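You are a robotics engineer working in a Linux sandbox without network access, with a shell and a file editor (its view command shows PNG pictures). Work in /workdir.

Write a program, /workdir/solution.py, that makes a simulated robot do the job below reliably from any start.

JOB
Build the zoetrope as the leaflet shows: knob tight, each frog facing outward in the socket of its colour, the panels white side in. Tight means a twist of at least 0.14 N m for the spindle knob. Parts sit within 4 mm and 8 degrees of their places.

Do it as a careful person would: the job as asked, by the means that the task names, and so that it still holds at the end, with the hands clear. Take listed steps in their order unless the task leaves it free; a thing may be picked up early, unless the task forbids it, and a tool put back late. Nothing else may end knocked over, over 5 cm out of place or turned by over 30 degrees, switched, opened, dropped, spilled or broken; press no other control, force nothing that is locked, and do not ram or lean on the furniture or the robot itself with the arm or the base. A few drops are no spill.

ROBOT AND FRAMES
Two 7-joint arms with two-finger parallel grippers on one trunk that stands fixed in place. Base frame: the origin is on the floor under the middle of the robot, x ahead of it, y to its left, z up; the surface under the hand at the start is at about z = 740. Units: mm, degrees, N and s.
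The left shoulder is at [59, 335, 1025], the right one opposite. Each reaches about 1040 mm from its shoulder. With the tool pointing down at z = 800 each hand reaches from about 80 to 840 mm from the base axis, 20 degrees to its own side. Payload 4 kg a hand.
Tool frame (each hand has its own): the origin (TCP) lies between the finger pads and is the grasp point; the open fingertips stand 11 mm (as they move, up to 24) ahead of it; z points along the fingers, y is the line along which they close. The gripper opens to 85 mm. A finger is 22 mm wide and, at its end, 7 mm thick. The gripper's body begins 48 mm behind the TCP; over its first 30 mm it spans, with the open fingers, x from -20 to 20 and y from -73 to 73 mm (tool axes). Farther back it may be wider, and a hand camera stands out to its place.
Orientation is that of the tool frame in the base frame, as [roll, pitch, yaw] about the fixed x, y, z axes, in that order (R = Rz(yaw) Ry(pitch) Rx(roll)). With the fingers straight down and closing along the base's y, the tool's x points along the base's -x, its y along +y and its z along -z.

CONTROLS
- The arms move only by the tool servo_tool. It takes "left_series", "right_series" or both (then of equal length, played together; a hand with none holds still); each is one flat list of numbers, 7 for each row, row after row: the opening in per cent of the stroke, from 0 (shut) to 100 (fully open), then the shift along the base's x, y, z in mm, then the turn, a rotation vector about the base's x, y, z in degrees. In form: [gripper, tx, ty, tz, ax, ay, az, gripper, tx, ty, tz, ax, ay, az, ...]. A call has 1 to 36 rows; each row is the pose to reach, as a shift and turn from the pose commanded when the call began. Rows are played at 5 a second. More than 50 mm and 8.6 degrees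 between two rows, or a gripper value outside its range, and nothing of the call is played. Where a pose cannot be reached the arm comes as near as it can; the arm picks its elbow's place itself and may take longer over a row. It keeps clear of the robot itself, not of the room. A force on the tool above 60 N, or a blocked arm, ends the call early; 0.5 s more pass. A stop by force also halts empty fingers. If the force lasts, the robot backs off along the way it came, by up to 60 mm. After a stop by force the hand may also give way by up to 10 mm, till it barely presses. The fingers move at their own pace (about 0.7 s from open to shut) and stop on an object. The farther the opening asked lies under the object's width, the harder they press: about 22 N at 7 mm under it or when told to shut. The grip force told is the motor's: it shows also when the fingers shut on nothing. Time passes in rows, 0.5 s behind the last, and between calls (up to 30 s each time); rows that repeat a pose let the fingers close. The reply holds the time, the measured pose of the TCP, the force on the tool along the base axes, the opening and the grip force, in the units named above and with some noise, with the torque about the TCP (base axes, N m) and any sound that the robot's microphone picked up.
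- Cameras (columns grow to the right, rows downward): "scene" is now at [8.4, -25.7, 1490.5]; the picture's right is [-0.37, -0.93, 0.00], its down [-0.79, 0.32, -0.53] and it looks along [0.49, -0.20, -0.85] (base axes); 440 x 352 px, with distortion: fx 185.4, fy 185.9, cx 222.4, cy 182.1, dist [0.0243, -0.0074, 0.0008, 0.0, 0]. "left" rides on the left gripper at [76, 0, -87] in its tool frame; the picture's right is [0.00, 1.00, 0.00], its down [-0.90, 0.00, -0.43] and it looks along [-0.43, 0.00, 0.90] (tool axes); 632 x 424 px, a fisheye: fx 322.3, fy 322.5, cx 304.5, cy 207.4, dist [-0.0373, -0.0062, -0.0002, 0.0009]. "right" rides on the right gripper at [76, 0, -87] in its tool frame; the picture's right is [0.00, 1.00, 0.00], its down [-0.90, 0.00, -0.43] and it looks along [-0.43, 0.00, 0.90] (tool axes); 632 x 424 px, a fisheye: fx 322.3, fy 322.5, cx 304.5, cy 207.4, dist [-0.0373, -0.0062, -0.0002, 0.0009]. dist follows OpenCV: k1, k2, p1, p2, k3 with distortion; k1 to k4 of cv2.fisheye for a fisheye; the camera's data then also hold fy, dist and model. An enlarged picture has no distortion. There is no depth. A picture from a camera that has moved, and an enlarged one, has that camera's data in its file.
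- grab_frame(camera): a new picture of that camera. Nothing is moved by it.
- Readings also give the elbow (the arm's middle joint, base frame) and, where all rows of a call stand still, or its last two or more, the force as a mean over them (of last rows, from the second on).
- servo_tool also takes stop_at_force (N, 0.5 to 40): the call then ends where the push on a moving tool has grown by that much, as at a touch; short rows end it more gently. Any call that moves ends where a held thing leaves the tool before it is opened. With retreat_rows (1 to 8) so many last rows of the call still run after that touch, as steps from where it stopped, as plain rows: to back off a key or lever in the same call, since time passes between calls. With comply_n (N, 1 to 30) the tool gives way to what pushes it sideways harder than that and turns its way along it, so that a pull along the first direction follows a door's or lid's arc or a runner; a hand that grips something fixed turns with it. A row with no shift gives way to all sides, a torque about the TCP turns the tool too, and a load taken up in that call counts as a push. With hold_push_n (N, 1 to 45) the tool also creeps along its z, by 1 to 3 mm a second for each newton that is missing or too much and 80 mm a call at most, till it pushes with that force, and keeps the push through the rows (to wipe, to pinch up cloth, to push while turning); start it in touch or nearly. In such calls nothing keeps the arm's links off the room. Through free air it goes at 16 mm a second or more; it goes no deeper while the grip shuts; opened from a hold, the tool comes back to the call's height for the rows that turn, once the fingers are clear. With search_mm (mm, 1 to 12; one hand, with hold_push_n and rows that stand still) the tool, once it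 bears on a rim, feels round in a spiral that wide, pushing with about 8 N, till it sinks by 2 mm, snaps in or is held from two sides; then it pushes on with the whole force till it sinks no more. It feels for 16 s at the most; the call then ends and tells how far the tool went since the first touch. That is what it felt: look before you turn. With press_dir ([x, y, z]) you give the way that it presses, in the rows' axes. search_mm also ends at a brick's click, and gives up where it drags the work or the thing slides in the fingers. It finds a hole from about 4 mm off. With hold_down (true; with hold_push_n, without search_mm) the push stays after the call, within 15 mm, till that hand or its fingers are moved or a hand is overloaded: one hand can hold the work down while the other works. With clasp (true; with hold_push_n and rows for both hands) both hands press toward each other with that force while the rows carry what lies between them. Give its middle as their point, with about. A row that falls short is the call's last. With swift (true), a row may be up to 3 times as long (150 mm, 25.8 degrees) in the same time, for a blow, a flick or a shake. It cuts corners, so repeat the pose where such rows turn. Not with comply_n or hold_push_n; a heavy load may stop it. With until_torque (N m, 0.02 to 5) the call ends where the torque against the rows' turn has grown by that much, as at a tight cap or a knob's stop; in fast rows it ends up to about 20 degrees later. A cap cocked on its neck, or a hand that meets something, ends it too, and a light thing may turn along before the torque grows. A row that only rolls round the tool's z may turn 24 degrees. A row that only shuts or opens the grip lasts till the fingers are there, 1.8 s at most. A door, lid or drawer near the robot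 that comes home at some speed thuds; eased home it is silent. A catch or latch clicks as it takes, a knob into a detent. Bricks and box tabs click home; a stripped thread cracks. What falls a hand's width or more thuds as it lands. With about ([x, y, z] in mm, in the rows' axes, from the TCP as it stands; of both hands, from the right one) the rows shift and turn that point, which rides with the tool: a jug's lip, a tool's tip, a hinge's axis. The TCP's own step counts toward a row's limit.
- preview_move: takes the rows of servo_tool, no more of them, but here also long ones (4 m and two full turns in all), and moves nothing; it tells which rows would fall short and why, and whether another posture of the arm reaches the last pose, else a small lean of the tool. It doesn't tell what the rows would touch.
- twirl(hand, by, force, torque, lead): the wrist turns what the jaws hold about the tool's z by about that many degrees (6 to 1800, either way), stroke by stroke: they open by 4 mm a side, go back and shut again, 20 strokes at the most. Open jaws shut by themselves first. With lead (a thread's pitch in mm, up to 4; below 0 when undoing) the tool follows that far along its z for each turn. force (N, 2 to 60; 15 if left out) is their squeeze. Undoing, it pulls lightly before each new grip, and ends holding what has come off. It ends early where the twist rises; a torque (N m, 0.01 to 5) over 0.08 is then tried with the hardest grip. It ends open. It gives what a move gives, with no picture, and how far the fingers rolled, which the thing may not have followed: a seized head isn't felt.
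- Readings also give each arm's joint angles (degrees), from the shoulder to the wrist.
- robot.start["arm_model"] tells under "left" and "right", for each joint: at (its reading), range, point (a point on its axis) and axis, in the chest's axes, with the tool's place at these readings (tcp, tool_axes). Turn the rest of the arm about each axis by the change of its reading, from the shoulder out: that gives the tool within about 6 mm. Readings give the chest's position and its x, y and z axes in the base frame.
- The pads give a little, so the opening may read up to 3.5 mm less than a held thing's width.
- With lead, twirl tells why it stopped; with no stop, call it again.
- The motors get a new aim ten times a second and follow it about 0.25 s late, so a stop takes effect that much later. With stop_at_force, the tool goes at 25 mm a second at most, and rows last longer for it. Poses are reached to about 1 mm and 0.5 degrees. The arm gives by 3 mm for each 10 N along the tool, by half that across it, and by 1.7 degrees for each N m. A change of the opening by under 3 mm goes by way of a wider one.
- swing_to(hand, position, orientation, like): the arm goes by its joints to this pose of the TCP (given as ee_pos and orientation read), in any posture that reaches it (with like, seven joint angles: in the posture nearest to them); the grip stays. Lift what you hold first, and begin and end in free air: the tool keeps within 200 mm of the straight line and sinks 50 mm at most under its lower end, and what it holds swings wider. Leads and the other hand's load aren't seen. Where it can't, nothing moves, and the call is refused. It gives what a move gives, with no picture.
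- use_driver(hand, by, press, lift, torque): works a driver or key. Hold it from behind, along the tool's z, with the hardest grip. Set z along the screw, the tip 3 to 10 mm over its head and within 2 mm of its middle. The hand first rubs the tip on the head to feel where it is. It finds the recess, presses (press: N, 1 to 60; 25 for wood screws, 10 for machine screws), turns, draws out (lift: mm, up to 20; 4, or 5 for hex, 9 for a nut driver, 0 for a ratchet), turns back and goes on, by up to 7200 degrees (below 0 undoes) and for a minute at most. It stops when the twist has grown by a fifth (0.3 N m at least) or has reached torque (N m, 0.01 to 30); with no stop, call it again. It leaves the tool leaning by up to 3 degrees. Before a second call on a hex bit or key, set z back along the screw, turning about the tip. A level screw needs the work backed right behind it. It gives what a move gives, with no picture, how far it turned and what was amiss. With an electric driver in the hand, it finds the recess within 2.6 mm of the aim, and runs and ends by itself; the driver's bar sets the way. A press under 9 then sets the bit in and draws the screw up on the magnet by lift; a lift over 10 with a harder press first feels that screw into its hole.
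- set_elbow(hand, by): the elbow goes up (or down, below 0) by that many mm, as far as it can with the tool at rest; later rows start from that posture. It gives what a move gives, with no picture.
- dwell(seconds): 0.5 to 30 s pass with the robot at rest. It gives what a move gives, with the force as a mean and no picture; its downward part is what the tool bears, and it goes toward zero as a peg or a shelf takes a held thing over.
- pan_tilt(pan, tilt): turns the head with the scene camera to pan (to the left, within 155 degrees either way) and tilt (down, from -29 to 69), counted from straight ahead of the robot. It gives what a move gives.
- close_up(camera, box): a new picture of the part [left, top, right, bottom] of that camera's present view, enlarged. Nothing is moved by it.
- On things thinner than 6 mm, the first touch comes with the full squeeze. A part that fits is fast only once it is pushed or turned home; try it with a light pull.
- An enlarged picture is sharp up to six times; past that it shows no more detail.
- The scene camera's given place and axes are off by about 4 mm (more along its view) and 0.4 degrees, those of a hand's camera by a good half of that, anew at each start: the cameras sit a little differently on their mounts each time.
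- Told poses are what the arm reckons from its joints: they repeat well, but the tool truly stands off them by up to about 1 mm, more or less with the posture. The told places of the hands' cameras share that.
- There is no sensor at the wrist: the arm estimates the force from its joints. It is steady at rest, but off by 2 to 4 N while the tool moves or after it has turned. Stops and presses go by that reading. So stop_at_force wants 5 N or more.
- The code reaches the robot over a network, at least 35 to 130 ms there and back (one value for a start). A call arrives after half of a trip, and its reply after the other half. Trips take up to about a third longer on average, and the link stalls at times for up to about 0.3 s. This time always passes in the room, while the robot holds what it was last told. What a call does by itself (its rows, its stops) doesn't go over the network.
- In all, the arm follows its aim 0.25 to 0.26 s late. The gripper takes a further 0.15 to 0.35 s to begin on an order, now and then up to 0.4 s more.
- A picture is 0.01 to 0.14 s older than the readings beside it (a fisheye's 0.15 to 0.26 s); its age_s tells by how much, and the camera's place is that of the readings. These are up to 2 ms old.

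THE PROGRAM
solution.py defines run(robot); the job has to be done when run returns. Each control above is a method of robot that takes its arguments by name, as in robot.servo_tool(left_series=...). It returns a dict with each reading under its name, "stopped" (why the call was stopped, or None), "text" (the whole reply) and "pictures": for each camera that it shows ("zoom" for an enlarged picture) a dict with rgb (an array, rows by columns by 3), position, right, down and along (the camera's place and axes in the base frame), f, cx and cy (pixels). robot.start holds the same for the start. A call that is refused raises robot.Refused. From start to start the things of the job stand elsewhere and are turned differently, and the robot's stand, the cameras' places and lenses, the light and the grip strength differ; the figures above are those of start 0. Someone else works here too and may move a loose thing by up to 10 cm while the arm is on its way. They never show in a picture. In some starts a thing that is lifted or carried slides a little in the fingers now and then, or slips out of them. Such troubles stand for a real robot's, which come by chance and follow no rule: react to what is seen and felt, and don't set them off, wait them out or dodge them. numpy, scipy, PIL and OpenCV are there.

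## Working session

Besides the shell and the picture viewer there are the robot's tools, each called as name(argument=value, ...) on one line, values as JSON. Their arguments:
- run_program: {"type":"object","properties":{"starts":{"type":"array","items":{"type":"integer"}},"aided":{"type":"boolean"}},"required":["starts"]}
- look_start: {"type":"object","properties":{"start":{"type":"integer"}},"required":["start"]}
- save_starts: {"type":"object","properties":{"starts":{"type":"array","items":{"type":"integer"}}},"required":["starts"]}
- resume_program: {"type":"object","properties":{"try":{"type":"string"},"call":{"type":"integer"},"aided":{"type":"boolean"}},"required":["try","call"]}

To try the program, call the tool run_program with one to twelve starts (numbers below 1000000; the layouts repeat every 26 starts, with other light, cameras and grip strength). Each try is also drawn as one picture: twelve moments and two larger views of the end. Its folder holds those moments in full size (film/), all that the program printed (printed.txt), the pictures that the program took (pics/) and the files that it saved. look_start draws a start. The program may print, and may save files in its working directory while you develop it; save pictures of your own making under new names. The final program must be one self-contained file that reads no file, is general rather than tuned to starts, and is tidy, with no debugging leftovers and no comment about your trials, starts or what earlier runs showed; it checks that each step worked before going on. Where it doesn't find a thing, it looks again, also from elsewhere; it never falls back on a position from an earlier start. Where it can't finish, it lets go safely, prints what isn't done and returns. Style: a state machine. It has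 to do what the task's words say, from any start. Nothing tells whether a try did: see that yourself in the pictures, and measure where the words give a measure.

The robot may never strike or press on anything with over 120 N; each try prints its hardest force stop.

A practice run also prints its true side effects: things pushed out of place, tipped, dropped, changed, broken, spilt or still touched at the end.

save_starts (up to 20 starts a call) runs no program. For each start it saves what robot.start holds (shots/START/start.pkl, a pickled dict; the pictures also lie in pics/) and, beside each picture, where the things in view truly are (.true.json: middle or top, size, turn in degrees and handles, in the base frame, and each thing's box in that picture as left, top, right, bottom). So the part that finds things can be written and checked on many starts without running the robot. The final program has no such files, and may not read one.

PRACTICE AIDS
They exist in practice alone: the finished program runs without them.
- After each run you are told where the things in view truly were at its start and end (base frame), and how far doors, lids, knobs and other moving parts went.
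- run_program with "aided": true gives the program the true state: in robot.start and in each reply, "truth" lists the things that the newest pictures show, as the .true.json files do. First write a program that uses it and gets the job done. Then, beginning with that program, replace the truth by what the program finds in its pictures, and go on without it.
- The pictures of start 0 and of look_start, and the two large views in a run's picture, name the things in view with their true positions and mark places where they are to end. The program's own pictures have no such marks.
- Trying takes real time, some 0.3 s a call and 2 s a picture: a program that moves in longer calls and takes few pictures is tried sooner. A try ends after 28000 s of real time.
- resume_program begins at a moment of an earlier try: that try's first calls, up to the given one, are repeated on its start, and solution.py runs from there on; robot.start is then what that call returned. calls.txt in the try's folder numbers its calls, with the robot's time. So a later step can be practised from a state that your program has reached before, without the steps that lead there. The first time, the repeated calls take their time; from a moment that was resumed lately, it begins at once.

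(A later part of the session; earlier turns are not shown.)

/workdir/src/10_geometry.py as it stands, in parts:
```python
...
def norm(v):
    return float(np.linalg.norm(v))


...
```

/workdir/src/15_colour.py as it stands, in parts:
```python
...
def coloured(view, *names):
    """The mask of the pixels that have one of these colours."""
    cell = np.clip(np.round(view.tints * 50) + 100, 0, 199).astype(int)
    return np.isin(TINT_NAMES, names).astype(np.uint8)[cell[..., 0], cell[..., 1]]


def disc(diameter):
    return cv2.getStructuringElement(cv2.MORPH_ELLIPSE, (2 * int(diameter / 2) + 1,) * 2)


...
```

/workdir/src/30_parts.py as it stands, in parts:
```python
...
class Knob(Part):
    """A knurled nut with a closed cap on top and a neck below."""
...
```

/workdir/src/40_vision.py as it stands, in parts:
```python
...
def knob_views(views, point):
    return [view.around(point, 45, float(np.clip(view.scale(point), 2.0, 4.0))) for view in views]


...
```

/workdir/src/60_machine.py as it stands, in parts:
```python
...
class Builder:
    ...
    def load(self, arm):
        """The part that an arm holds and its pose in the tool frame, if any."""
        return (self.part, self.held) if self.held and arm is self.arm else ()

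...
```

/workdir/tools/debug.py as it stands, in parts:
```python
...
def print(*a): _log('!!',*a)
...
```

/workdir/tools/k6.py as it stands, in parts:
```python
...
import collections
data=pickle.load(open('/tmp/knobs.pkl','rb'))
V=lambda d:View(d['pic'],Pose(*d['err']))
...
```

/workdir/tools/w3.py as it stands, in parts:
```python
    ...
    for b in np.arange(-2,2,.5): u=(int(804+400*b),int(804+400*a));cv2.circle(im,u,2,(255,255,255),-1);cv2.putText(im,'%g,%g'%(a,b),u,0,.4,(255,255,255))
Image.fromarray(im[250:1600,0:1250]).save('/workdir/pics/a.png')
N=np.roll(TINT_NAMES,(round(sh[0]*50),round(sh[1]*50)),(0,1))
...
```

```bash
cd /workdir; cat src/00_head.py src/10_geometry.py src/15_colour.py
```

```text
"""Builds the zoetrope: platter on the spindle, knob tight, eight frogs, eight panels.

Every part is found in the head camera's survey, measured from close by with a
hand camera, picked up, measured again in the hand, lowered until it is felt to
be home, and checked in a last picture. The state machine is at the end.
Units are mm, degrees and N.
"""

import contextlib
import copy
import functools
import itertools
from collections import namedtuple
from enum import Enum, auto

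import cv2
import numpy as np
from scipy.spatial.transform import Rotation
# --------------------------------------------------------------------------
# Frames, cameras and edge fitting
# --------------------------------------------------------------------------

EX, EY, UP = np.eye(3)


def unit(v):
    v = np.asarray(v, float)
    return v / (np.linalg.norm(v, axis=-1, keepdims=True) + 1e-12)


def norm(v):
    return float(np.linalg.norm(v))


def wrap(angle, period=360.0):
    return (angle + period / 2) % period - period / 2


def heading(v):
    return float(np.degrees(np.arctan2(v[1], v[0])))


def level(angle):
    """The level unit vector with this heading."""
    return np.array([np.cos(np.radians(angle)), np.sin(np.radians(angle)), 0.0])


def angle_between(a, b):
    return float(np.degrees(np.arccos(np.clip(unit(a) @ unit(b), -1, 1))))


def turn(vector):
    """The rotation matrix of a rotation vector in degrees."""
    return cv2.Rodrigues(np.radians(np.asarray(vector, float)))[0]


def turn_vector(matrix):
    return Rotation.from_matrix(matrix).as_rotvec(degrees=True)


class Pose:
    """A rigid transform: axes R (as columns) and origin p."""

    def __init__(self, R=None, p=(0, 0, 0)):
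        self.R = np.eye(3) if R is None else np.asarray(R, float)
        self.p = np.array(p, float)

    @staticmethod
    def upright(p, yaw=0.0):
        return Pose(turn(UP * yaw), p)

    def __matmul__(self, other):
        return Pose(self.R @ other.R, self.R @ other.p + self.p)

    def __call__(self, points):
        return np.asarray(points, float) @ self.R.T + self.p

    def inv(self):
        return Pose(self.R.T, -self.R.T @ self.p)

    def shifted(self, by):
        """Shifted in the parent's axes."""
        return Pose(self.R, self.p + by)

    def nudged(self, step):
        """Shifted by step[:3] and turned by step[3:] in its own axes."""
        return self @ Pose(turn(step[3:6]), step[:3])

    def swung(self, vector, pivot):
        """Turned about a point, both given in its own frame."""
        return self @ Pose(turn(vector), pivot) @ Pose(p=-pivot)

    def gap(self, other):
        """Distance and angle to another pose."""
        return norm(self.p - other.p), norm(turn_vector(self.R.T @ other.R))

    @property
    def yaw(self):
        return heading(self.R[:, 0])

    @property
    def tilt(self):
        return angle_between(self.R[:, 2], UP)


def told_camera(picture):
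    axes = np.stack([picture["right"], picture["down"], picture["along"]], 1)
    return Pose(Rotation.from_matrix(axes).as_matrix(), picture["position"])


class View:
    """A picture together with the camera that took it."""

    def __init__(self, picture, mount_error=Pose(), cast=(1.0, 1.0, 1.0)):
        self.rgb = np.minimum(picture["rgb"][..., :3] * np.divide(max(cast), cast) + 0.5, 255).astype(np.uint8)
        self.told = told_camera(picture)
        self.pose = self.told @ mount_error
        self.focal = np.array([picture["f"], picture.get("fy", picture["f"])], float)
        self.centre = np.array([picture["cx"], picture["cy"]], float)
        self.model = picture.get("model")
        self.dist = np.asarray(picture.get("dist", np.zeros(5)), float)
        self.size = np.array(self.rgb.shape[1::-1])
        self.smooth = cv2.GaussianBlur(self.rgb.astype(np.float32), (0, 0), 0.8)
        self.blind = None

    @property
    def grid(self):
        return np.stack(np.meshgrid(*map(np.arange, self.size)), -1)

    def pale(self):
        """How bright the paler things in the picture are."""
        return np.percentile(self.smooth.min(2), 80)

    def tints(self):
        """For each pixel, the logarithms of red over green and of blue over green."""
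        logs = np.log(self.smooth + 8)
        return logs[..., ::2] - logs[..., 1:2]

    def _spread(self, angle):
        """Distance from the picture's centre, over f, of a ray at this angle."""
        k = self.dist
        if self.model == "fisheye":
            a2 = angle * angle
            return angle * (1 + a2 * (k[0] + a2 * (k[1] + a2 * (k[2] + a2 * k[3]))))
        r = np.tan(np.minimum(angle, 1.1 if self.model else 1.55))
        return r * (1 + r * r * (k[0] + r * r * k[1]))

    def project(self, points):
        q = (np.asarray(points, float) - self.pose.p) @ self.pose.R
        side = np.hypot(q[..., 0], q[..., 1]) + 1e-9
        scale = self._spread(np.arctan2(side, q[..., 2])) / side
        return q[..., :2] * scale[..., None] * self.focal + self.centre

    def rays(self, pixels):
        q = (np.asarray(pixels, float) - self.centre) / self.focal
        r = np.hypot(q[..., 0], q[..., 1]) + 1e-9
        if self.model:
            table = np.linspace(0, 1.4 if self.model == "fisheye" else 1.1, 600)
            angle = np.interp(r, self._spread(table), table)
        else:
            angle = np.arctan(r)
        local = np.concatenate([q * (np.sin(angle) / r)[..., None], np.cos(angle)[..., None]], -1)
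        return local @ self.pose.R.T

    def on_level(self, pixels, z):
        """Where the rays of these pixels meet the level plane at height z."""
        rays = self.rays(pixels)
        return self.pose.p + rays * ((z - self.pose.p[2]) / rays[..., 2])[..., None]

    def scale(self, point):
        """Pixels per mm near a point."""
        side = unit(np.cross(np.asarray(point) - self.pose.p, self.pose.R[:, 1]))
        return norm(self.project(point + side) - self.project(point))

    def shows(self, pixels, margin=3):
        inside = np.all((pixels >= margin) & (pixels <= self.size - 1 - margin), -1)
        return inside if self.blind is None else inside & (self.sample(pixels, self.blind) == 0)

    def sample(self, pixels, image=None):
        image = self.smooth if image is None else image
        pixels = np.asarray(pixels, np.float32)
        count = pixels[..., 0].size
        padded = np.zeros((count // 1000 + 1, 1000, 2), np.float32)
        padded.reshape(-1, 2)[:count] = pixels.reshape(-1, 2)
        values = cv2.remap(image, padded, None, cv2.INTER_LINEAR, borderMode=cv2.BORDER_REPLICATE)
        return values.reshape((-1,) + image.shape[2:])[:count].reshape(pixels.shape[:-1] + image.shape[2:])

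    def showing(self, mask):
        """The same camera with a mask for its picture."""
        twin = copy.copy(self)
        twin.smooth = cv2.GaussianBlur(np.dstack([mask, mask]).astype(np.float32) * 100, (0, 0), 1.0)
        return twin

    def without(self, clouds):
        """The same view, blind where these convex bodies, given in the base frame, cover it."""
        twin = copy.copy(self)
        twin.blind = np.zeros(self.rgb.shape[:2], np.uint8) if self.blind is None else self.blind.copy()
        for cloud in clouds:
            ahead = cloud[(cloud - self.pose.p) @ self.pose.R[:, 2] > 10]
            if len(ahead) > 2:
                Outline(ahead, Pose(), self).fill(twin.blind)
        twin.blind = cv2.dilate(twin.blind, np.ones((5, 5), np.uint8))
        return twin

    def around(self, point, radius, scale):
        """The part of the picture around a point, with so many pixels per mm there."""
        along = unit(point - self.pose.p)
        right = unit(np.cross(self.pose.R[:, 1], along))
        size = int(2 * radius * scale)
        part = redrawn([self], right, along, scale * norm(point - self.pose.p), [size / 2] * 2, [size] * 2)
        part.blind = 1 - self.shows(self.project(self.pose.p + part.rays(part.grid)), 0).astype(np.uint8)
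        part.pale = self.pale
        return part


def redrawn(views, right, along, focal, centre, size):
    """Views taken from one place, joined into the picture of another camera there."""
    picture = dict(rgb=np.zeros((size[1], size[0], 3), np.uint8), position=views[0].pose.p, right=right,
                   down=np.cross(along, right), along=along, f=focal, cx=centre[0], cy=centre[1])
    blank = View(picture)
    rays, inmost = blank.rays(blank.grid), np.zeros(size[::-1])
    for view in views:
        corners = view.rays(view.size * np.array([(0, 0), (0, 1), (1, 0), (1, 1)]))
        near = np.nonzero(rays @ view.pose.R[:, 2] > (corners @ view.pose.R[:, 2]).min())
        pixels = view.project(view.pose.p + rays[near])
        depth = np.minimum(pixels, view.size - 1 - pixels).min(-1)
        better = depth > inmost[near]
        where = near[0][better], near[1][better]
        picture["rgb"][where], inmost[where] = view.sample(pixels[better], view.rgb), depth[better]
    return View(picture)


def meeting_point(views, pixels):
    """The point nearest to one ray from each view."""
    across = [np.eye(3) - np.outer(ray, ray) for ray in (view.rays(at) for view, at in zip(views, pixels))]
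    return np.linalg.solve(sum(across) + 1e-9 * np.eye(3), sum(a @ view.pose.p for a, view in zip(across, views)))


def segment(a, b, count, trim=0.12):
    """Points along a line and their tangents, as an array of n by 2 by 3."""
    a, b = np.asarray(a, float), np.asarray(b, float)
    points = a + np.linspace(trim, 1 - trim, count)[:, None] * (b - a)
    return np.stack([points, np.broadcast_to(unit(b - a), points.shape)], 1)


def rectangle(half_x, half_y, z, count_x, count_y):
    corners = [(half_x, -half_y, z), (half_x, half_y, z), (-half_x, half_y, z), (-half_x, -half_y, z)]
    return np.concatenate([segment(corners[i], corners[(i + 1) % 4], count_x if i % 2 else count_y)
                           for i in range(4)])


def arc(radius, z, count, middle=0.0, span=360.0):
    a = np.radians(middle + span * ((np.arange(count) + 0.5) / count - 0.5))
    points = np.stack([radius * np.cos(a), radius * np.sin(a), np.full(count, float(z))], 1)
    return np.stack([points, np.stack([-np.sin(a), np.cos(a), 0 * a], 1)], 1)


def placed(pose, edges):
    return np.stack([pose(edges[:, 0]), edges[:, 1] @ pose.R.T], 1)


def globe(count):
    """So many directions, evenly spread."""
    k = np.arange(count) + 0.5
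    z, a = 1 - 2 * k / count, k * np.pi * (3 - np.sqrt(5))
    return np.stack([np.sqrt(1 - z * z) * np.cos(a), np.sqrt(1 - z * z) * np.sin(a), z], 1)


def ball(centre, radius):
    return np.add(centre, radius * globe(80))


def lump(centre, radii, count, power=2.0):
    """Points on an ellipsoid; a higher power makes it more like a box."""
    directions = globe(count)
    return np.add(centre, np.multiply(radii, directions / np.linalg.norm(directions, power, 1, keepdims=True)))


def block(xs, ys, zs):
    return np.array(list(itertools.product(xs, ys, zs)), float)


class Outline:
    """The outline in a view of a convex body, given as points in its own frame."""

    def __init__(self, cloud, pose, view):
        pixels = view.project(pose(cloud))
        corners = cv2.convexHull(pixels.astype(np.float32), returnPoints=False)[:, 0]
        self.pixels, self.points = pixels[corners], cloud[corners]

    def covers(self, pixels, margin=0.0):
        along = unit(np.roll(self.pixels, -1, 0) - self.pixels)
        offset = pixels[:, None] - self.pixels
        return (along[:, 0] * offset[..., 1] - along[:, 1] * offset[..., 0]).min(1) > -margin

    def edges(self, spacing):
        """Edges along the outline, so many pixels apart."""
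        lengths = np.linalg.norm(np.roll(self.pixels, -1, 0) - self.pixels, axis=1)
        marks = np.r_[0, np.cumsum(lengths)]
        part, side = np.modf(np.interp(np.arange(spacing / 2, marks[-1], spacing), marks, np.arange(len(marks))))
        side = side.astype(int)
        steps = (np.roll(self.points, -1, 0) - self.points)[side]
        return np.stack([self.points[side] + part[:, None] * steps, unit(steps)], 1)

    def fill(self, image, value=1):
        return cv2.fillConvexPoly(image, np.round(self.pixels * 16).astype(np.int32), value, shift=4)


def silhouette(clouds, pose, view, spacing, screens=()):
    """Edges, so many mm apart, around the joint outline of convex pieces, but not across the screens."""
    outlines = [Outline(cloud, pose, view) for cloud in [*clouds, *screens]]
    scale = view.scale(pose(clouds[0][0]))
    found = []
    for outline in outlines[:len(clouds)]:
        edges = outline.edges(spacing * scale)
        pixels = view.project(pose(edges[:, 0]))
        hidden = np.zeros(len(edges), bool)
        for other in outlines:
            if other is not outline:
                hidden |= other.covers(pixels, 0.4 * scale)
        found.append(edges[~hidden])
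    return np.concatenate(found)


def find_edges(view, edges, reach, floor=2.5):
    """Looks across each model edge, up to reach pixels, for a step in colour.

    Returns the pixels found, the edges' normals and which edges were found.
    """
    at = view.project(edges[:, 0])
    along = unit(view.project(edges[:, 0] + 0.2 * edges[:, 1]) - at)
    normal = along[:, ::-1] * [1, -1]
    steps = np.arange(-np.ceil(reach) - 1.5, np.ceil(reach) + 1.75, 0.5)
    lanes = np.array([-2.0, -1.0, 0.0, 1.0, 2.0])
    grid = (at[:, None, None] + steps[None, :, None, None] * normal[:, None, None]
            + lanes[None, None, :, None] * along[:, None, None])
    profile = view.sample(grid).mean(2)
    slope = np.linalg.norm(profile[:, 2:] - profile[:, :-2], axis=2)
    inner, offsets = slope[:, 1:-1], steps[2:-2]
    peaks = (inner >= slope[:, :-2]) & (inner >= slope[:, 2:]) & (inner > floor)
    merit = peaks * np.sqrt(inner) * np.exp(-0.7 * (offsets / reach) ** 2)
    rows, best = np.arange(len(at)), merit.argmax(1)
    before, peak, after = (slope[rows, best + i] for i in range(3))
    shift = offsets[best] + np.clip(0.25 * (after - before) / (2 * peak - before - after + 1e-6), -0.5, 0.5)
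    found = (merit[rows, best] > 0) & view.shows(at, 3 + reach)
    return at + shift[:, None] * normal, normal, found


def solve(residuals, start, rounds=4, soft=None, prior=None):
    """Gauss-Newton fit. Residuals past soft count less; prior holds values near zero."""
    x = np.array(start, float)
    stiffness = np.zeros(len(x)) if prior is None else np.asarray(prior, float) ** 2
    for _ in range(rounds):
        r = residuals(x)
        J = np.stack([(residuals(x + 0.02 * e) - r) / 0.02 for e in np.eye(len(x))], 1)
        weight = np.ones(len(r)) if soft is None else 1 / (1 + (r / soft) ** 2) ** 1.5
        normal = J.T @ (J * weight[:, None]) + np.diag(stiffness + 1e-6)
        step = np.linalg.solve(normal, -J.T @ (r * weight) - stiffness * x)
        x += step
        if np.abs(step).max() < 0.003:
            break
    return x


def fit_edges(views, model, start, reach, prior, tolerance):
    """Fits the values x of model(x, view), a set of edges, to the edges within reach (mm) in the views.

    Returns the values and the share of the model's edges that then lie within the tolerance.
    """
    matches, shown = [], 0
    for view in views:
        edges = model(start, view)
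        scale = view.scale(edges[:, 0].mean(0))
        matches.append((view, scale) + find_edges(view, edges, max(2.0, reach * scale)))
        shown += view.shows(view.project(edges[:, 0]), 3 + reach * scale).sum()

    def residuals(values):
        return np.concatenate([((view.project(model(values, view)[ok, 0]) - pixels[ok]) * normal[ok]).sum(1) / scale
                               for view, scale, pixels, normal, ok in matches])

    if sum(match[4].sum() for match in matches) < 2 * len(start) + 2:
        return start, 0.0
    grain = 0.7 / min(match[1] for match in matches)
    x = solve(residuals, start, 4, max(grain, reach * 0.4), prior)
    return x, float((np.abs(residuals(x)) < max(tolerance, grain)).sum() / max(shown, 1))


Fit = namedtuple("Fit", "pose merit")

ROUND = (0, 0, 30, 30, 30, 30)
LEVEL = (0, 0, 30, 30, 30, 0)
STANDING = (0, 0, 0.1, 30, 30, 0)
STIFF = (0.3, 0.3, 0.3, 0.1, 0.1, 0.1)
FREE = (0.02,) * 6


def fit_pose(views, edges, pose, reaches, prior=FREE, frame=None, tolerance=0.3):
    """Refines the pose of a rigid thing. edges(pose, view) gives its edges in its own frame.

    prior tells how firmly it is held along and about the axes of frame, else of its own.
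    """
    frame = frame or pose
    inside = frame.inv() @ pose
    step, share = np.zeros(6), 0.0
    for reach in reaches:
        own = {view: placed(inside, edges(frame.nudged(step) @ inside, view)) for view in views}
        seen = [view for view in views if len(own[view])]
        if not seen:
            return Fit(pose, 0.0)
        step, share = fit_edges(seen, lambda x, view: placed(frame.nudged(x), own[view]), step, reach, prior, tolerance)
    return Fit(frame.nudged(step) @ inside, share)


@functools.lru_cache(4)
def edge_field(view):
    """For each pixel, the doubled direction of the edge that runs there; the clearer the edge, the longer it is."""
    logs = cv2.GaussianBlur(np.log(view.smooth + 30), (0, 0), 1.0)
    slopes = cv2.Sobel(logs, -1, 1, 0) + 1j * cv2.Sobel(logs, -1, 0, 1)
    field = -(slopes ** 2).sum(2) / ((abs(slopes) ** 2).sum(2) + 0.08)
    return cv2.GaussianBlur(np.dstack([field.real, field.imag]).astype(np.float32), (0, 0), 2.0)


def hunt(views, lines, places, yaws, frame=Pose()):
    """For each yaw in a frame, the pose at that place where these edges run best along those seen; the best first."""
    fields, found = [edge_field(view) for view in views], []
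    places = frame(places)
    for yaw in yaws:
        turned, merit = Pose(frame.R @ turn(UP * yaw)), 0.0
        edges = placed(turned, lines)
        for view, field in zip(views, fields):
            at = view.project(places[:, None] + edges[:, 0])
            along = unit(view.project(places[:, None] + edges.sum(1)) - at) @ [1, 1j]
            merit = merit + (view.sample(at, field) @ [1, -1j] * along ** 2 * view.shows(at)).real.mean(1)
        found.append(Fit(turned.shifted(places[merit.argmax()]), merit.max()))
    return [fit.pose for fit in sorted(found, key=lambda fit: -fit.merit)]


def solid(xs, ys, zs, rounding=0.0, frame=Pose()):
    """A box with rounded upright edges, as one row: axes, middle, half sizes, rounding."""
    spans = np.array([xs, ys, zs], float)
    return np.r_[frame.R.ravel(), frame(spans.mean(1)), np.ptp(spans, axis=1) / 2, rounding][None]


def post(radius, low, high):
    return solid((-radius, radius), (-radius, radius), (low, high), radius)


def moved(pose, solids):
    axes = pose.R @ solids[:, :9].reshape(-1, 3, 3)
    return np.c_[axes.reshape(-1, 9), pose(solids[:, 9:12]), solids[:, 12:]]


def distances(solids, points):
    """How far each point is from each solid; below 0 it is inside."""
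    local = (points[None] - solids[:, None, 9:12]) @ solids[:, :9].reshape(-1, 3, 3)
    rounding = solids[:, None, 15]
    x, y, z = np.moveaxis(np.abs(local) - solids[:, None, 12:15], -1, 0)

    def corner(a, b):
        return np.hypot(np.maximum(a, 0), np.maximum(b, 0)) + np.minimum(np.maximum(a, b), 0)

    return corner(corner(x + rounding, y + rounding) - rounding, z)


def balls(xs, ys, zs, radius):
    """Balls that fill a box, as rows of centre and radius."""
    def spread(low, high):
        slack = max(0.0, (high - low) / 2 - radius)
        return (low + high) / 2 + np.linspace(-slack, slack, 1 + int(np.ceil(slack / (0.85 * radius) - 0.05)))

    centres = block(spread(*xs), spread(*ys), spread(*zs))
    return np.c_[centres, np.full(len(centres), radius)]


def clearance(solids, body, pose, enough=40.0):
    """The narrowest gap between solids and a body of balls at this pose, up to enough."""
    centres = pose(body[:, :3])
    middle = (centres.min(0) + centres.max(0)) / 2
    span = (np.linalg.norm(centres - middle, axis=1) + body[:, 3]).max()
    near = solids[distances(solids, middle[None])[:, 0] < span + enough]
    return float((distances(near, centres) - body[:, 3]).min(initial=enough))
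# --------------------------------------------------------------------------
# Colours
# --------------------------------------------------------------------------

COLOURS = ("red", "orange", "yellow", "green", "teal", "blue", "purple", "pink")

# Samples of each colour, as View.tints gives them once the camera's cast is taken out.
TINTS = {
    "red": [(0.62, -0.02), (0.9, -0.08), (1.2, -0.2)], "orange": [(0.5, -0.55), (0.58, -0.85), (0.68, -1.3)],
    "yellow": [(0.03, -0.65), (0.1, -1.0), (0.17, -1.4)], "green": [(-0.3, -0.25), (-0.55, -0.48)],
    "teal": [(-0.33, -0.01), (-0.75, 0.0)], "blue": [(-0.16, 0.27), (-0.45, 0.52)],
    "purple": [(0.14, 0.33), (0.35, 0.65)], "pink": [(0.38, 0.2), (0.65, 0.24), (0.9, 0.3)],
    "brass": [(0.25, -0.7), (0.33, -1.0), (0.4, -1.35)],
    "plain": [(-0.02, 0.03), (0.0, -0.15), (0.06, -0.35), (0.2, -0.42), (0.13, 0.0), (0.3, -0.17), (0.42, -0.3)],
}


def _tint_table():
    names = np.array([name for name, samples in TINTS.items() for _ in samples])
    samples = np.concatenate(list(TINTS.values()))
    grid = np.stack(np.meshgrid(*[np.arange(-100, 100) / 50] * 2, indexing="ij"), -1)
    return names[np.linalg.norm(grid[:, :, None] - samples, axis=-1).argmin(-1)]


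TINT_NAMES = _tint_table()


def coloured(view, *names):
    """The mask of the pixels that have one of these colours."""
    cell = np.clip(np.round(view.tints * 50) + 100, 0, 199).astype(int)
    return np.isin(TINT_NAMES, names).astype(np.uint8)[cell[..., 0], cell[..., 1]]


def disc(diameter):
    return cv2.getStructuringElement(cv2.MORPH_ELLIPSE, (2 * int(diameter / 2) + 1,) * 2)


def centroid(mask):
    moments = cv2.moments(mask)
    return np.array([moments["m10"], moments["m01"]]) / max(moments["m00"], 1e-6)


Blob = namedtuple("Blob", "place area mask")


def blobs(view, mask, z, least, gap=2.5):
    """The patches of a mask, largest first, with place and area as if they lay at height z."""
    below = view.on_level(view.size / 2, z)
    scale = view.scale(below)
    mask = cv2.morphologyEx(mask, cv2.MORPH_OPEN, disc(max(2.0, 1.2 * scale)))
    count, labels, stats, centres = cv2.connectedComponentsWithStats(
        cv2.morphologyEx(mask, cv2.MORPH_CLOSE, disc(gap * scale)))
    found = []
    for k in np.nonzero(stats[1:, cv2.CC_STAT_AREA] > 12)[0] + 1:
        corners = view.on_level(centres[k] + [(0, 0), (1, 0), (0, 1)], z)
        area = stats[k, cv2.CC_STAT_AREA] * (norm(corners[0] - view.pose.p) ** 2
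                                             * norm(np.cross(*np.diff(unit(corners - view.pose.p), axis=0))))
        if area >= least and view.rays(centres[k])[2] < -0.3:
            found.append(Blob(corners[0], area, (labels == k) * mask))
    return sorted(found, key=lambda blob: -blob.area)
```

```bash
cd /workdir; sed -n 278,404p src/40_vision.py; sed -n 1,16p src/45_scene.py; grep -n "^class Knob" -A62 src/30_parts.py
```

```text
    return 1.0 if None in (foot, top) else (top + 0.05) / (foot + 0.05)


def right_way_up(views, pose):
    """The pose of a panel, white side first, and upended if that side shows its black band at the top."""
    pose = white_side_first(views, pose)
    return Panel.upended(pose) if band_contrast(views, pose) < 0.7 else pose


def panel_likeness(views, pose):
    """How much of a panel at this pose would be black or white as it should; less if little of its face shows."""
    right = shown = 0.0
    for view in views:
        facing = unit(pose.inv()(view.pose.p) - Panel.middle)[0]
        points = block([2 * np.sign(facing)], range(-32, 33, 8), range(5, 95, 8))
        pixels = view.project(pose(points))
        weights = view.shows(pixels) * min(1.0, abs(facing) / 0.5) / len(points)
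        pale = view.sample(pixels).max(1) > Panel.DARK * view.pale
        grey = abs(view.sample(pixels, view.tints)).max(1) < 0.22
        right += weights @ (grey & (pale == ((facing > 0) & (points[:, 2] > Panel.BAND))))
        shown += weights.sum()
    return right / max(shown, 0.7)


def refine_panel(views, panel, pose, reaches, prior=FREE, frame=None):
    """Fits a panel to the edges in the views. Where it is seen edge on, no other edge may cross it."""
    pose, merit = fit_pose(views, panel.edges, pose, reaches, prior, frame)
    for view in views:
        corners = panel.profile(pose.inv()(view.pose.p))
        if len(corners):
            start, end = view.project(pose(np.maximum(corners[[0, -1]], (-np.inf, -np.inf, panel.sunk(pose)))))
            pixels = np.linspace(start, end, 10 + int(min(norm(end - start), 999)))[4:-4]
            logs = np.log(view.sample(pixels[view.shows(pixels)]) + 25)
            merit -= min(0.3, np.maximum(np.linalg.norm(np.diff(logs, axis=0), axis=1) - 0.1, 0).sum() / 2)
    return Fit(pose, merit)


def corners(view):
    """Where two long straight edges meet in a view: the ray there, and a ray to a point on either edge."""
    logs = np.clip(80 * np.log(view.smooth.mean(2) / 12 + 1), 0, 255).astype(np.uint8)
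    lines = cv2.createLineSegmentDetector().detect(logs)[0]
    lines = np.zeros((0, 2, 2)) if lines is None else lines.reshape(-1, 2, 2).astype(float)
    scale, found = view.scale(view.pose(UP * 280)), []
    lines = [line for line in lines if norm(line[1] - line[0]) > 14 * scale and view.shows(line.mean(0)[None])[0]]
    ends = lines + [line[::-1] for line in lines]
    for (a, far_a), (b, far_b) in itertools.permutations(ends, 2):
        sides = np.array([unit(far_a - a), unit(far_b - b)]) if abs(a - b).max() < 16 * scale else np.zeros((2, 2))
        if np.linalg.det(sides) > 0.3:
            corner = a + sides[0] * np.linalg.solve(sides.T, b - a)[0]
            found.append(view.rays(np.array([corner, far_a, far_b])))
    return found


def panel_poses(views):
    """The poses that a panel could have at each right-angled corner that both views show."""
    eyes = np.array([view.pose.p for view in views])
    for rays in map(np.array, itertools.product(*map(corners, views))):
        ranges, miss = np.linalg.lstsq(rays[:, 0].T * (1, -1), eyes[1] - eyes[0], rcond=None)[:2]
        if miss.sum() > 9 or not 120 < ranges[0] < 450:
            continue
        planes = unit(np.cross(rays[:, :1], rays[:, 1:]))
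        sure = np.linalg.norm(np.cross(*planes), axis=1).argmax()
        first = unit(np.cross(*planes[:, sure]))
        second = unit(np.cross(first, planes[0, 1 - sure]))
        if abs(second @ planes[1, 1 - sure]) < 0.05:
            sides = [side * np.sign(np.cross(rays[0, 0], side) @ planes[0, k])
                     for side, k in ((first, sure), (second, 1 - sure))]
            for y, z in (sides, sides[::-1]):
                yield Pose(np.c_[np.cross(y, z), y, z], eyes[0] + ranges[0] * rays[0, 0] + Panel.HALF * y)


def likeliest_panel(views, fits):
    return max(fits, key=lambda fit: fit.merit * panel_likeness(views, fit.pose))


def find_panel(views, panel, pose):
    """A panel near a rough pose; where its band does not show, its upper end is taken for its top."""
    views = [view.around(pose(panel.middle), 100, min(3.0, view.scale(pose(panel.middle)))) for view in views]
    pose = right_way_up(views, pose if pose.tilt < 90 else panel.upended(pose))
    pose, _ = refine_panel(views, panel, pose, (7, 5, 3))
    starts = pose, pose.swung(180 * EX, panel.WHITE[:, 0].mean(0))
    return likeliest_panel(views, (refine_panel(views, panel, start, (4, 2, 1)) for start in starts))


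def panel_in_fingers(views, panel, pose, tool):
    """A panel that a tool took at about this pose, however it has slid and turned between the fingers."""
    frame, near = Pose(tool.R @ turn(90 * EX), pose(panel.middle)), range(-36, 37, 4)
    coarse, inside = [view.around(frame.p, 110, 0.8) for view in views], frame.inv() @ pose
    starts = hunt(coarse, placed(inside, panel.lines), block(near, near, [0]), range(-90, 90, 4), frame)
    return likeliest_panel(views, (find_panel(views, panel, start @ inside) for start in distinct(starts, 8, 8, 6)))


Doubt = namedtuple("Doubt", "prior starts margin")


def doubt(prior, x=(0,), y=(0,), z=(0,), pitch=(0,), margin=0.03):
    """How a part may be off its expected pose.

    prior tells how firmly it is held there. It is fitted from each offset in
    turn, and a farther one must be better by the margin.
    """
    starts = np.array(list(itertools.product(x, y, z, [0], pitch, [0])), float)
    return Doubt(prior, sorted(starts, key=norm), margin)


# In the axes of a tool that points down.
IN_HAND = doubt((2.5, 1.5, 0.4, 1.0, 0.3, 1.0), z=(0, 5, -5, 10, 15), pitch=range(-12, 13, 3))
BY_THE_HIPS = IN_HAND._replace(prior=(0.4, 1.5, 0.4, 1.0, 0.3, 1.0))
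AT_REST = doubt((0.1, 0.1, 4.0, 2.0, 2.0, 0.3), x=(0, -2.5, 2.5), y=(0, -2.5, 2.5))
SEATED = doubt((1.5, 1.5, 0.3, 0.5, 0.5, 0.1), x=(0, -2.5, 2.5), z=(0, -5, -10, -15), margin=0.12)
MEASURED = doubt((1.5, 1.5, 1.5, 2.0, 2.0, 0.5))
ON_SPINDLE = doubt((0, 0, 1, 30, 30, 0), x=range(-4, 5, 2), y=range(-4, 5, 2))
LOOSE = doubt(FREE, x=(0, -2.5, 2.5), y=(0, -2.5, 2.5), z=(0, -5, 5))
OFFERED = doubt((0.3, 0.3, 0.3, 0.1, 0.1, 0.1), x=(0, -4, 4), y=(0, -4, 4))
ASKEW = Doubt((0.1,) * 6, sorted(np.random.default_rng(1).normal(0, (3, 1.5, 4, 5, 18, 3), (36, 6)), key=norm), 0.02)


def refit(refine, pose, frame, how):
    """The best that refine makes of a pose from the offsets of a doubt, in this frame; nearer ones are preferred."""
    best = Fit(pose, 0.0)
    for start in how.starts:
        there = frame.nudged(start)
        fit = refine(there @ frame.inv() @ pose, prior=how.prior, frame=there)
        best = fit if fit.merit > best.merit + how.margin else best
        if best.merit > 0.92:
            break
    return best
# --------------------------------------------------------------------------
# What is known of the table
# --------------------------------------------------------------------------

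class Scene:
    """All things on the table, with the poses at which they were last seen."""

    def __init__(self):
        self.foot, self.rack, self.leaflet, self.board = Foot(), Rack(), Leaflet(), Board()
        self.platter, self.knob = Platter(), Knob()
        self.frogs = [Frog(station) for station in range(8)]
        self.panels = [Panel(number) for number in range(8)]
        self.stages = [[self.platter], [self.knob], self.frogs, self.panels]
        self.parts = sum(self.stages, [])
        self.things = [self.foot, self.rack, self.leaflet, self.board] + self.parts

166:class Knob(Part):
167-    """A knurled nut with a closed cap on top and a neck below."""
168-
169-    name, tints = "knob", ("brass", "yellow")
170-    middle = handle = UP * 16.5
171-    size, travel, sure = 25.0, 9.0, 0.6
172-    LEAD, HEIGHT = 1.25, 26.0
173-    TWIST_GRASP = pinch(middle, 0, 0, 6, 37, 27.8)
174-    PROFILE = ((13.6, 9.6), (13.7, 22.0), (13.5, 23.0), (8.25, HEIGHT))
175-    UPPER_RINGS, LOWER_RINGS = [(8.25, HEIGHT), (12.5, 23.75)], [(7.6, 0.4), (4.3, 0), (3.4, 1.5)]
176-    clouds = [np.concatenate([arc(radius, z, 60)[:, 0] for radius, z in PROFILE]),
177-              np.concatenate([arc(7.9, z, 40)[:, 0] for z in (0.4, 10)])]
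178-    solids = np.concatenate([post(7.7, 0, 10), post(13.7, 9.5, 26)])
179-    body = np.array([(0, 0, 16.5, 14), (0, 0, 7, 7.5)])
180-
181-    def edges(self, pose, view):
182-        above = unit(pose.inv()(view.pose.p))[2]
183-        rings = self.UPPER_RINGS if above > 0.3 else self.LOWER_RINGS if above < -0.3 else []
184-        return np.concatenate([silhouette(self.clouds, pose, view, 2.0)] + [arc(*ring, 20) for ring in rings])
185-
186-    def grasps(self):
187-        return [pinch(self.middle, yaw, 0, depth, opening, 27.8, (45 - opening) / 4 + 11 - depth)
188-                for yaw in range(0, 360, 20) for depth, opening in ((11, 45), (11, 37), (6, 45), (6, 37), (2, 37))]
189-
190-    def spare_grasps(self):
191-        return [pinch(UP * z, yaw, pitch, depth, 29, 15.4) for yaw in range(0, 360, 15)
192-                for pitch, z, depth in ((180, 0, 7.5), (90, -3.5, 7), (-90, -3.5, 7))]
193-
194-
195-class Frog(Part):
196-    """A frog on a square stem, looking along its x. Each colour shows another moment of the hop."""
197-
198-    PITCHES = (0, 14, 12, 6, 0, -6, -12, -10)
199-    STEMS = (27.1, 35.7, 47.9, 58.6, 63.5, 57.2, 46.0, 33.9)
200-    LEGS = (6.75, 8.1, 10.25, 10.5, 10.2, 10.25, 10.1, 8.0)
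201-    TRUNK = np.array([15.3, 12.35, 9.45])
202-    size, travel, sure = 50.0, 11.0, 0.7
203-
204-    def __init__(self, station):
205-        self.station, self.colour = station, COLOURS[station]
206-        self.name = f"{self.colour} frog"
207-        self.tints = ("yellow", "brass") if self.colour == "yellow" else (self.colour,)
208-        stem, leg = self.STEMS[station], self.LEGS[station]
209-        self.middle = self.handle = np.array([0.9, 0, stem])
210-        self.trunk = trunk = Pose(turn(-EY * self.PITCHES[station]), self.middle)
211-        self.hips = trunk((-9, 0, -leg))
212-        self.skin = [trunk(lump(0, self.TRUNK, 900, 3.2)), block((-4, 4), (-4, 4), (0, stem))]
213-        self.eyes = []
214-        self.solids = [solid((-4, 4), (-4, 4), (0, stem)), solid((-15.3, 15.3), (-12.4, 12.4), (-10, 9.5), 8, trunk)]
215-        beads = [(x, y, 0, 9.5) for x in (-6, 6) for y in (-3.2, 3.2)]
216-        for side in (-1, 1):
217-            self.skin += [trunk(lump((10.5, 9 * side, -7.9), (3.8, 2.85, 4.5), 120)),
218-                          trunk(lump((-9, 10.5 * side, -leg), (9, 4.2, leg), 300))]
219-            self.eyes += [trunk(lump((8, 7 * side, 10.7), 4.7, 200))]
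220-            self.solids += [solid((-17, -1), 10.5 * side + np.array([-4, 4]), (1 - 2 * leg, 0), 4, trunk),
221-                            moved(trunk @ Pose(p=(8, 7 * side, 0)), post(4.7, 0, 15.2))]
222-            beads += [(-9 + x, 10.5 * side, z * (leg - 4) - leg, 4.2) for x, z in ((-5, 0), (4, 0), (0, -1), (0, 0))]
223-            beads += [(10.5, 9 * side, -8.5, 3.6)]
224-        beads = np.array(beads + [(8, -7, 10.7, 4.7), (8, 7, 10.7, 4.7)])
225-        self.body = np.r_[balls((0, 0), (0, 0), (0, stem - 5), 4.5), np.c_[trunk(beads[:, :3]), beads[:, 3]]]
226-        self.clouds, self.solids = self.skin + self.eyes, np.concatenate(self.solids)
227-        self.bare = min(cloud[:, 2].min() for cloud in self.skin[2:])
228-
```

```bash
cd /workdir/tools; cat > /tmp/e.py <<'E'
from replay import *; import lib; from lib import _pp,_U; lib._log=lambda *a:None
import pickle,time,sys
D=pickle.load(open('/tmp/knobs.pkl','rb'))
print(len(D), sorted(set((d[0],d[1]) for d in D)))
knob=Knob()
def brass_patch(view, point):
    scale=view.scale(point)
    mask=cv2.morphologyEx(coloured(view,'brass'),cv2.MORPH_OPEN,disc(1.2*scale))
    mask=cv2.morphologyEx(mask,cv2.MORPH_CLOSE,disc(9*scale))
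    count,labels,stats,centres=cv2.connectedComponentsWithStats(mask)
    off=np.linalg.norm(centres-view.centre,axis=1)/scale
    w=np.bincount(labels.ravel(),mask.ravel(),count)*np.exp(-np.nan_to_num(off/25)**2)
    return mask*(labels==w.argmax())
tiles=[]
sel=[d for d in D if d[1]==96][:12]+[d for d in D if d[1]!=96][::3]
for run,st,k,views,point,ground,o2,o1 in sel[:32]:
    for v in knob_views(views,point):
        m=brass_patch(v,point)
        im=v.rgb.copy()
        cs,_=cv2.findContours(m.astype(np.uint8),cv2.RETR_LIST,cv2.CHAIN_APPROX_NONE)
        cv2.drawContours(im,cs,-1,(0,0,255),1)
        im=cv2.resize(im,(190,190),interpolation=cv2.INTER_AREA)
        cv2.putText(im,f'{st}/{k}',(3,14),0,0.5,(255,0,0),1)
        tiles.append(im)
while len(tiles)%8: tiles.append(0*tiles[0])
cv2.imwrite('/workdir/pics/a.png',np.vstack([np.hstack(tiles[i:i+8]) for i in range(0,len(tiles),8)])[...,::-1])
E
PYTHONPATH=$PYTHONPATH:. python3 /tmp/e.py
```

```text
73 [(20, 0), (20, 1), (20, 4), (20, 5), (20, 15), (20, 16), (20, 20), (20, 24), (21, 16), (22, 1), (22, 4), (22, 5), (22, 10), (22, 12), (22, 16), (22, 18), (22, 20), (22, 23), (22, 24), (25, 90), (25, 91), (25, 92), (25, 93), (25, 94), (25, 95), (25, 96), (25, 97), (25, 98), (25, 99), (25, 100), (25, 101)]
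```

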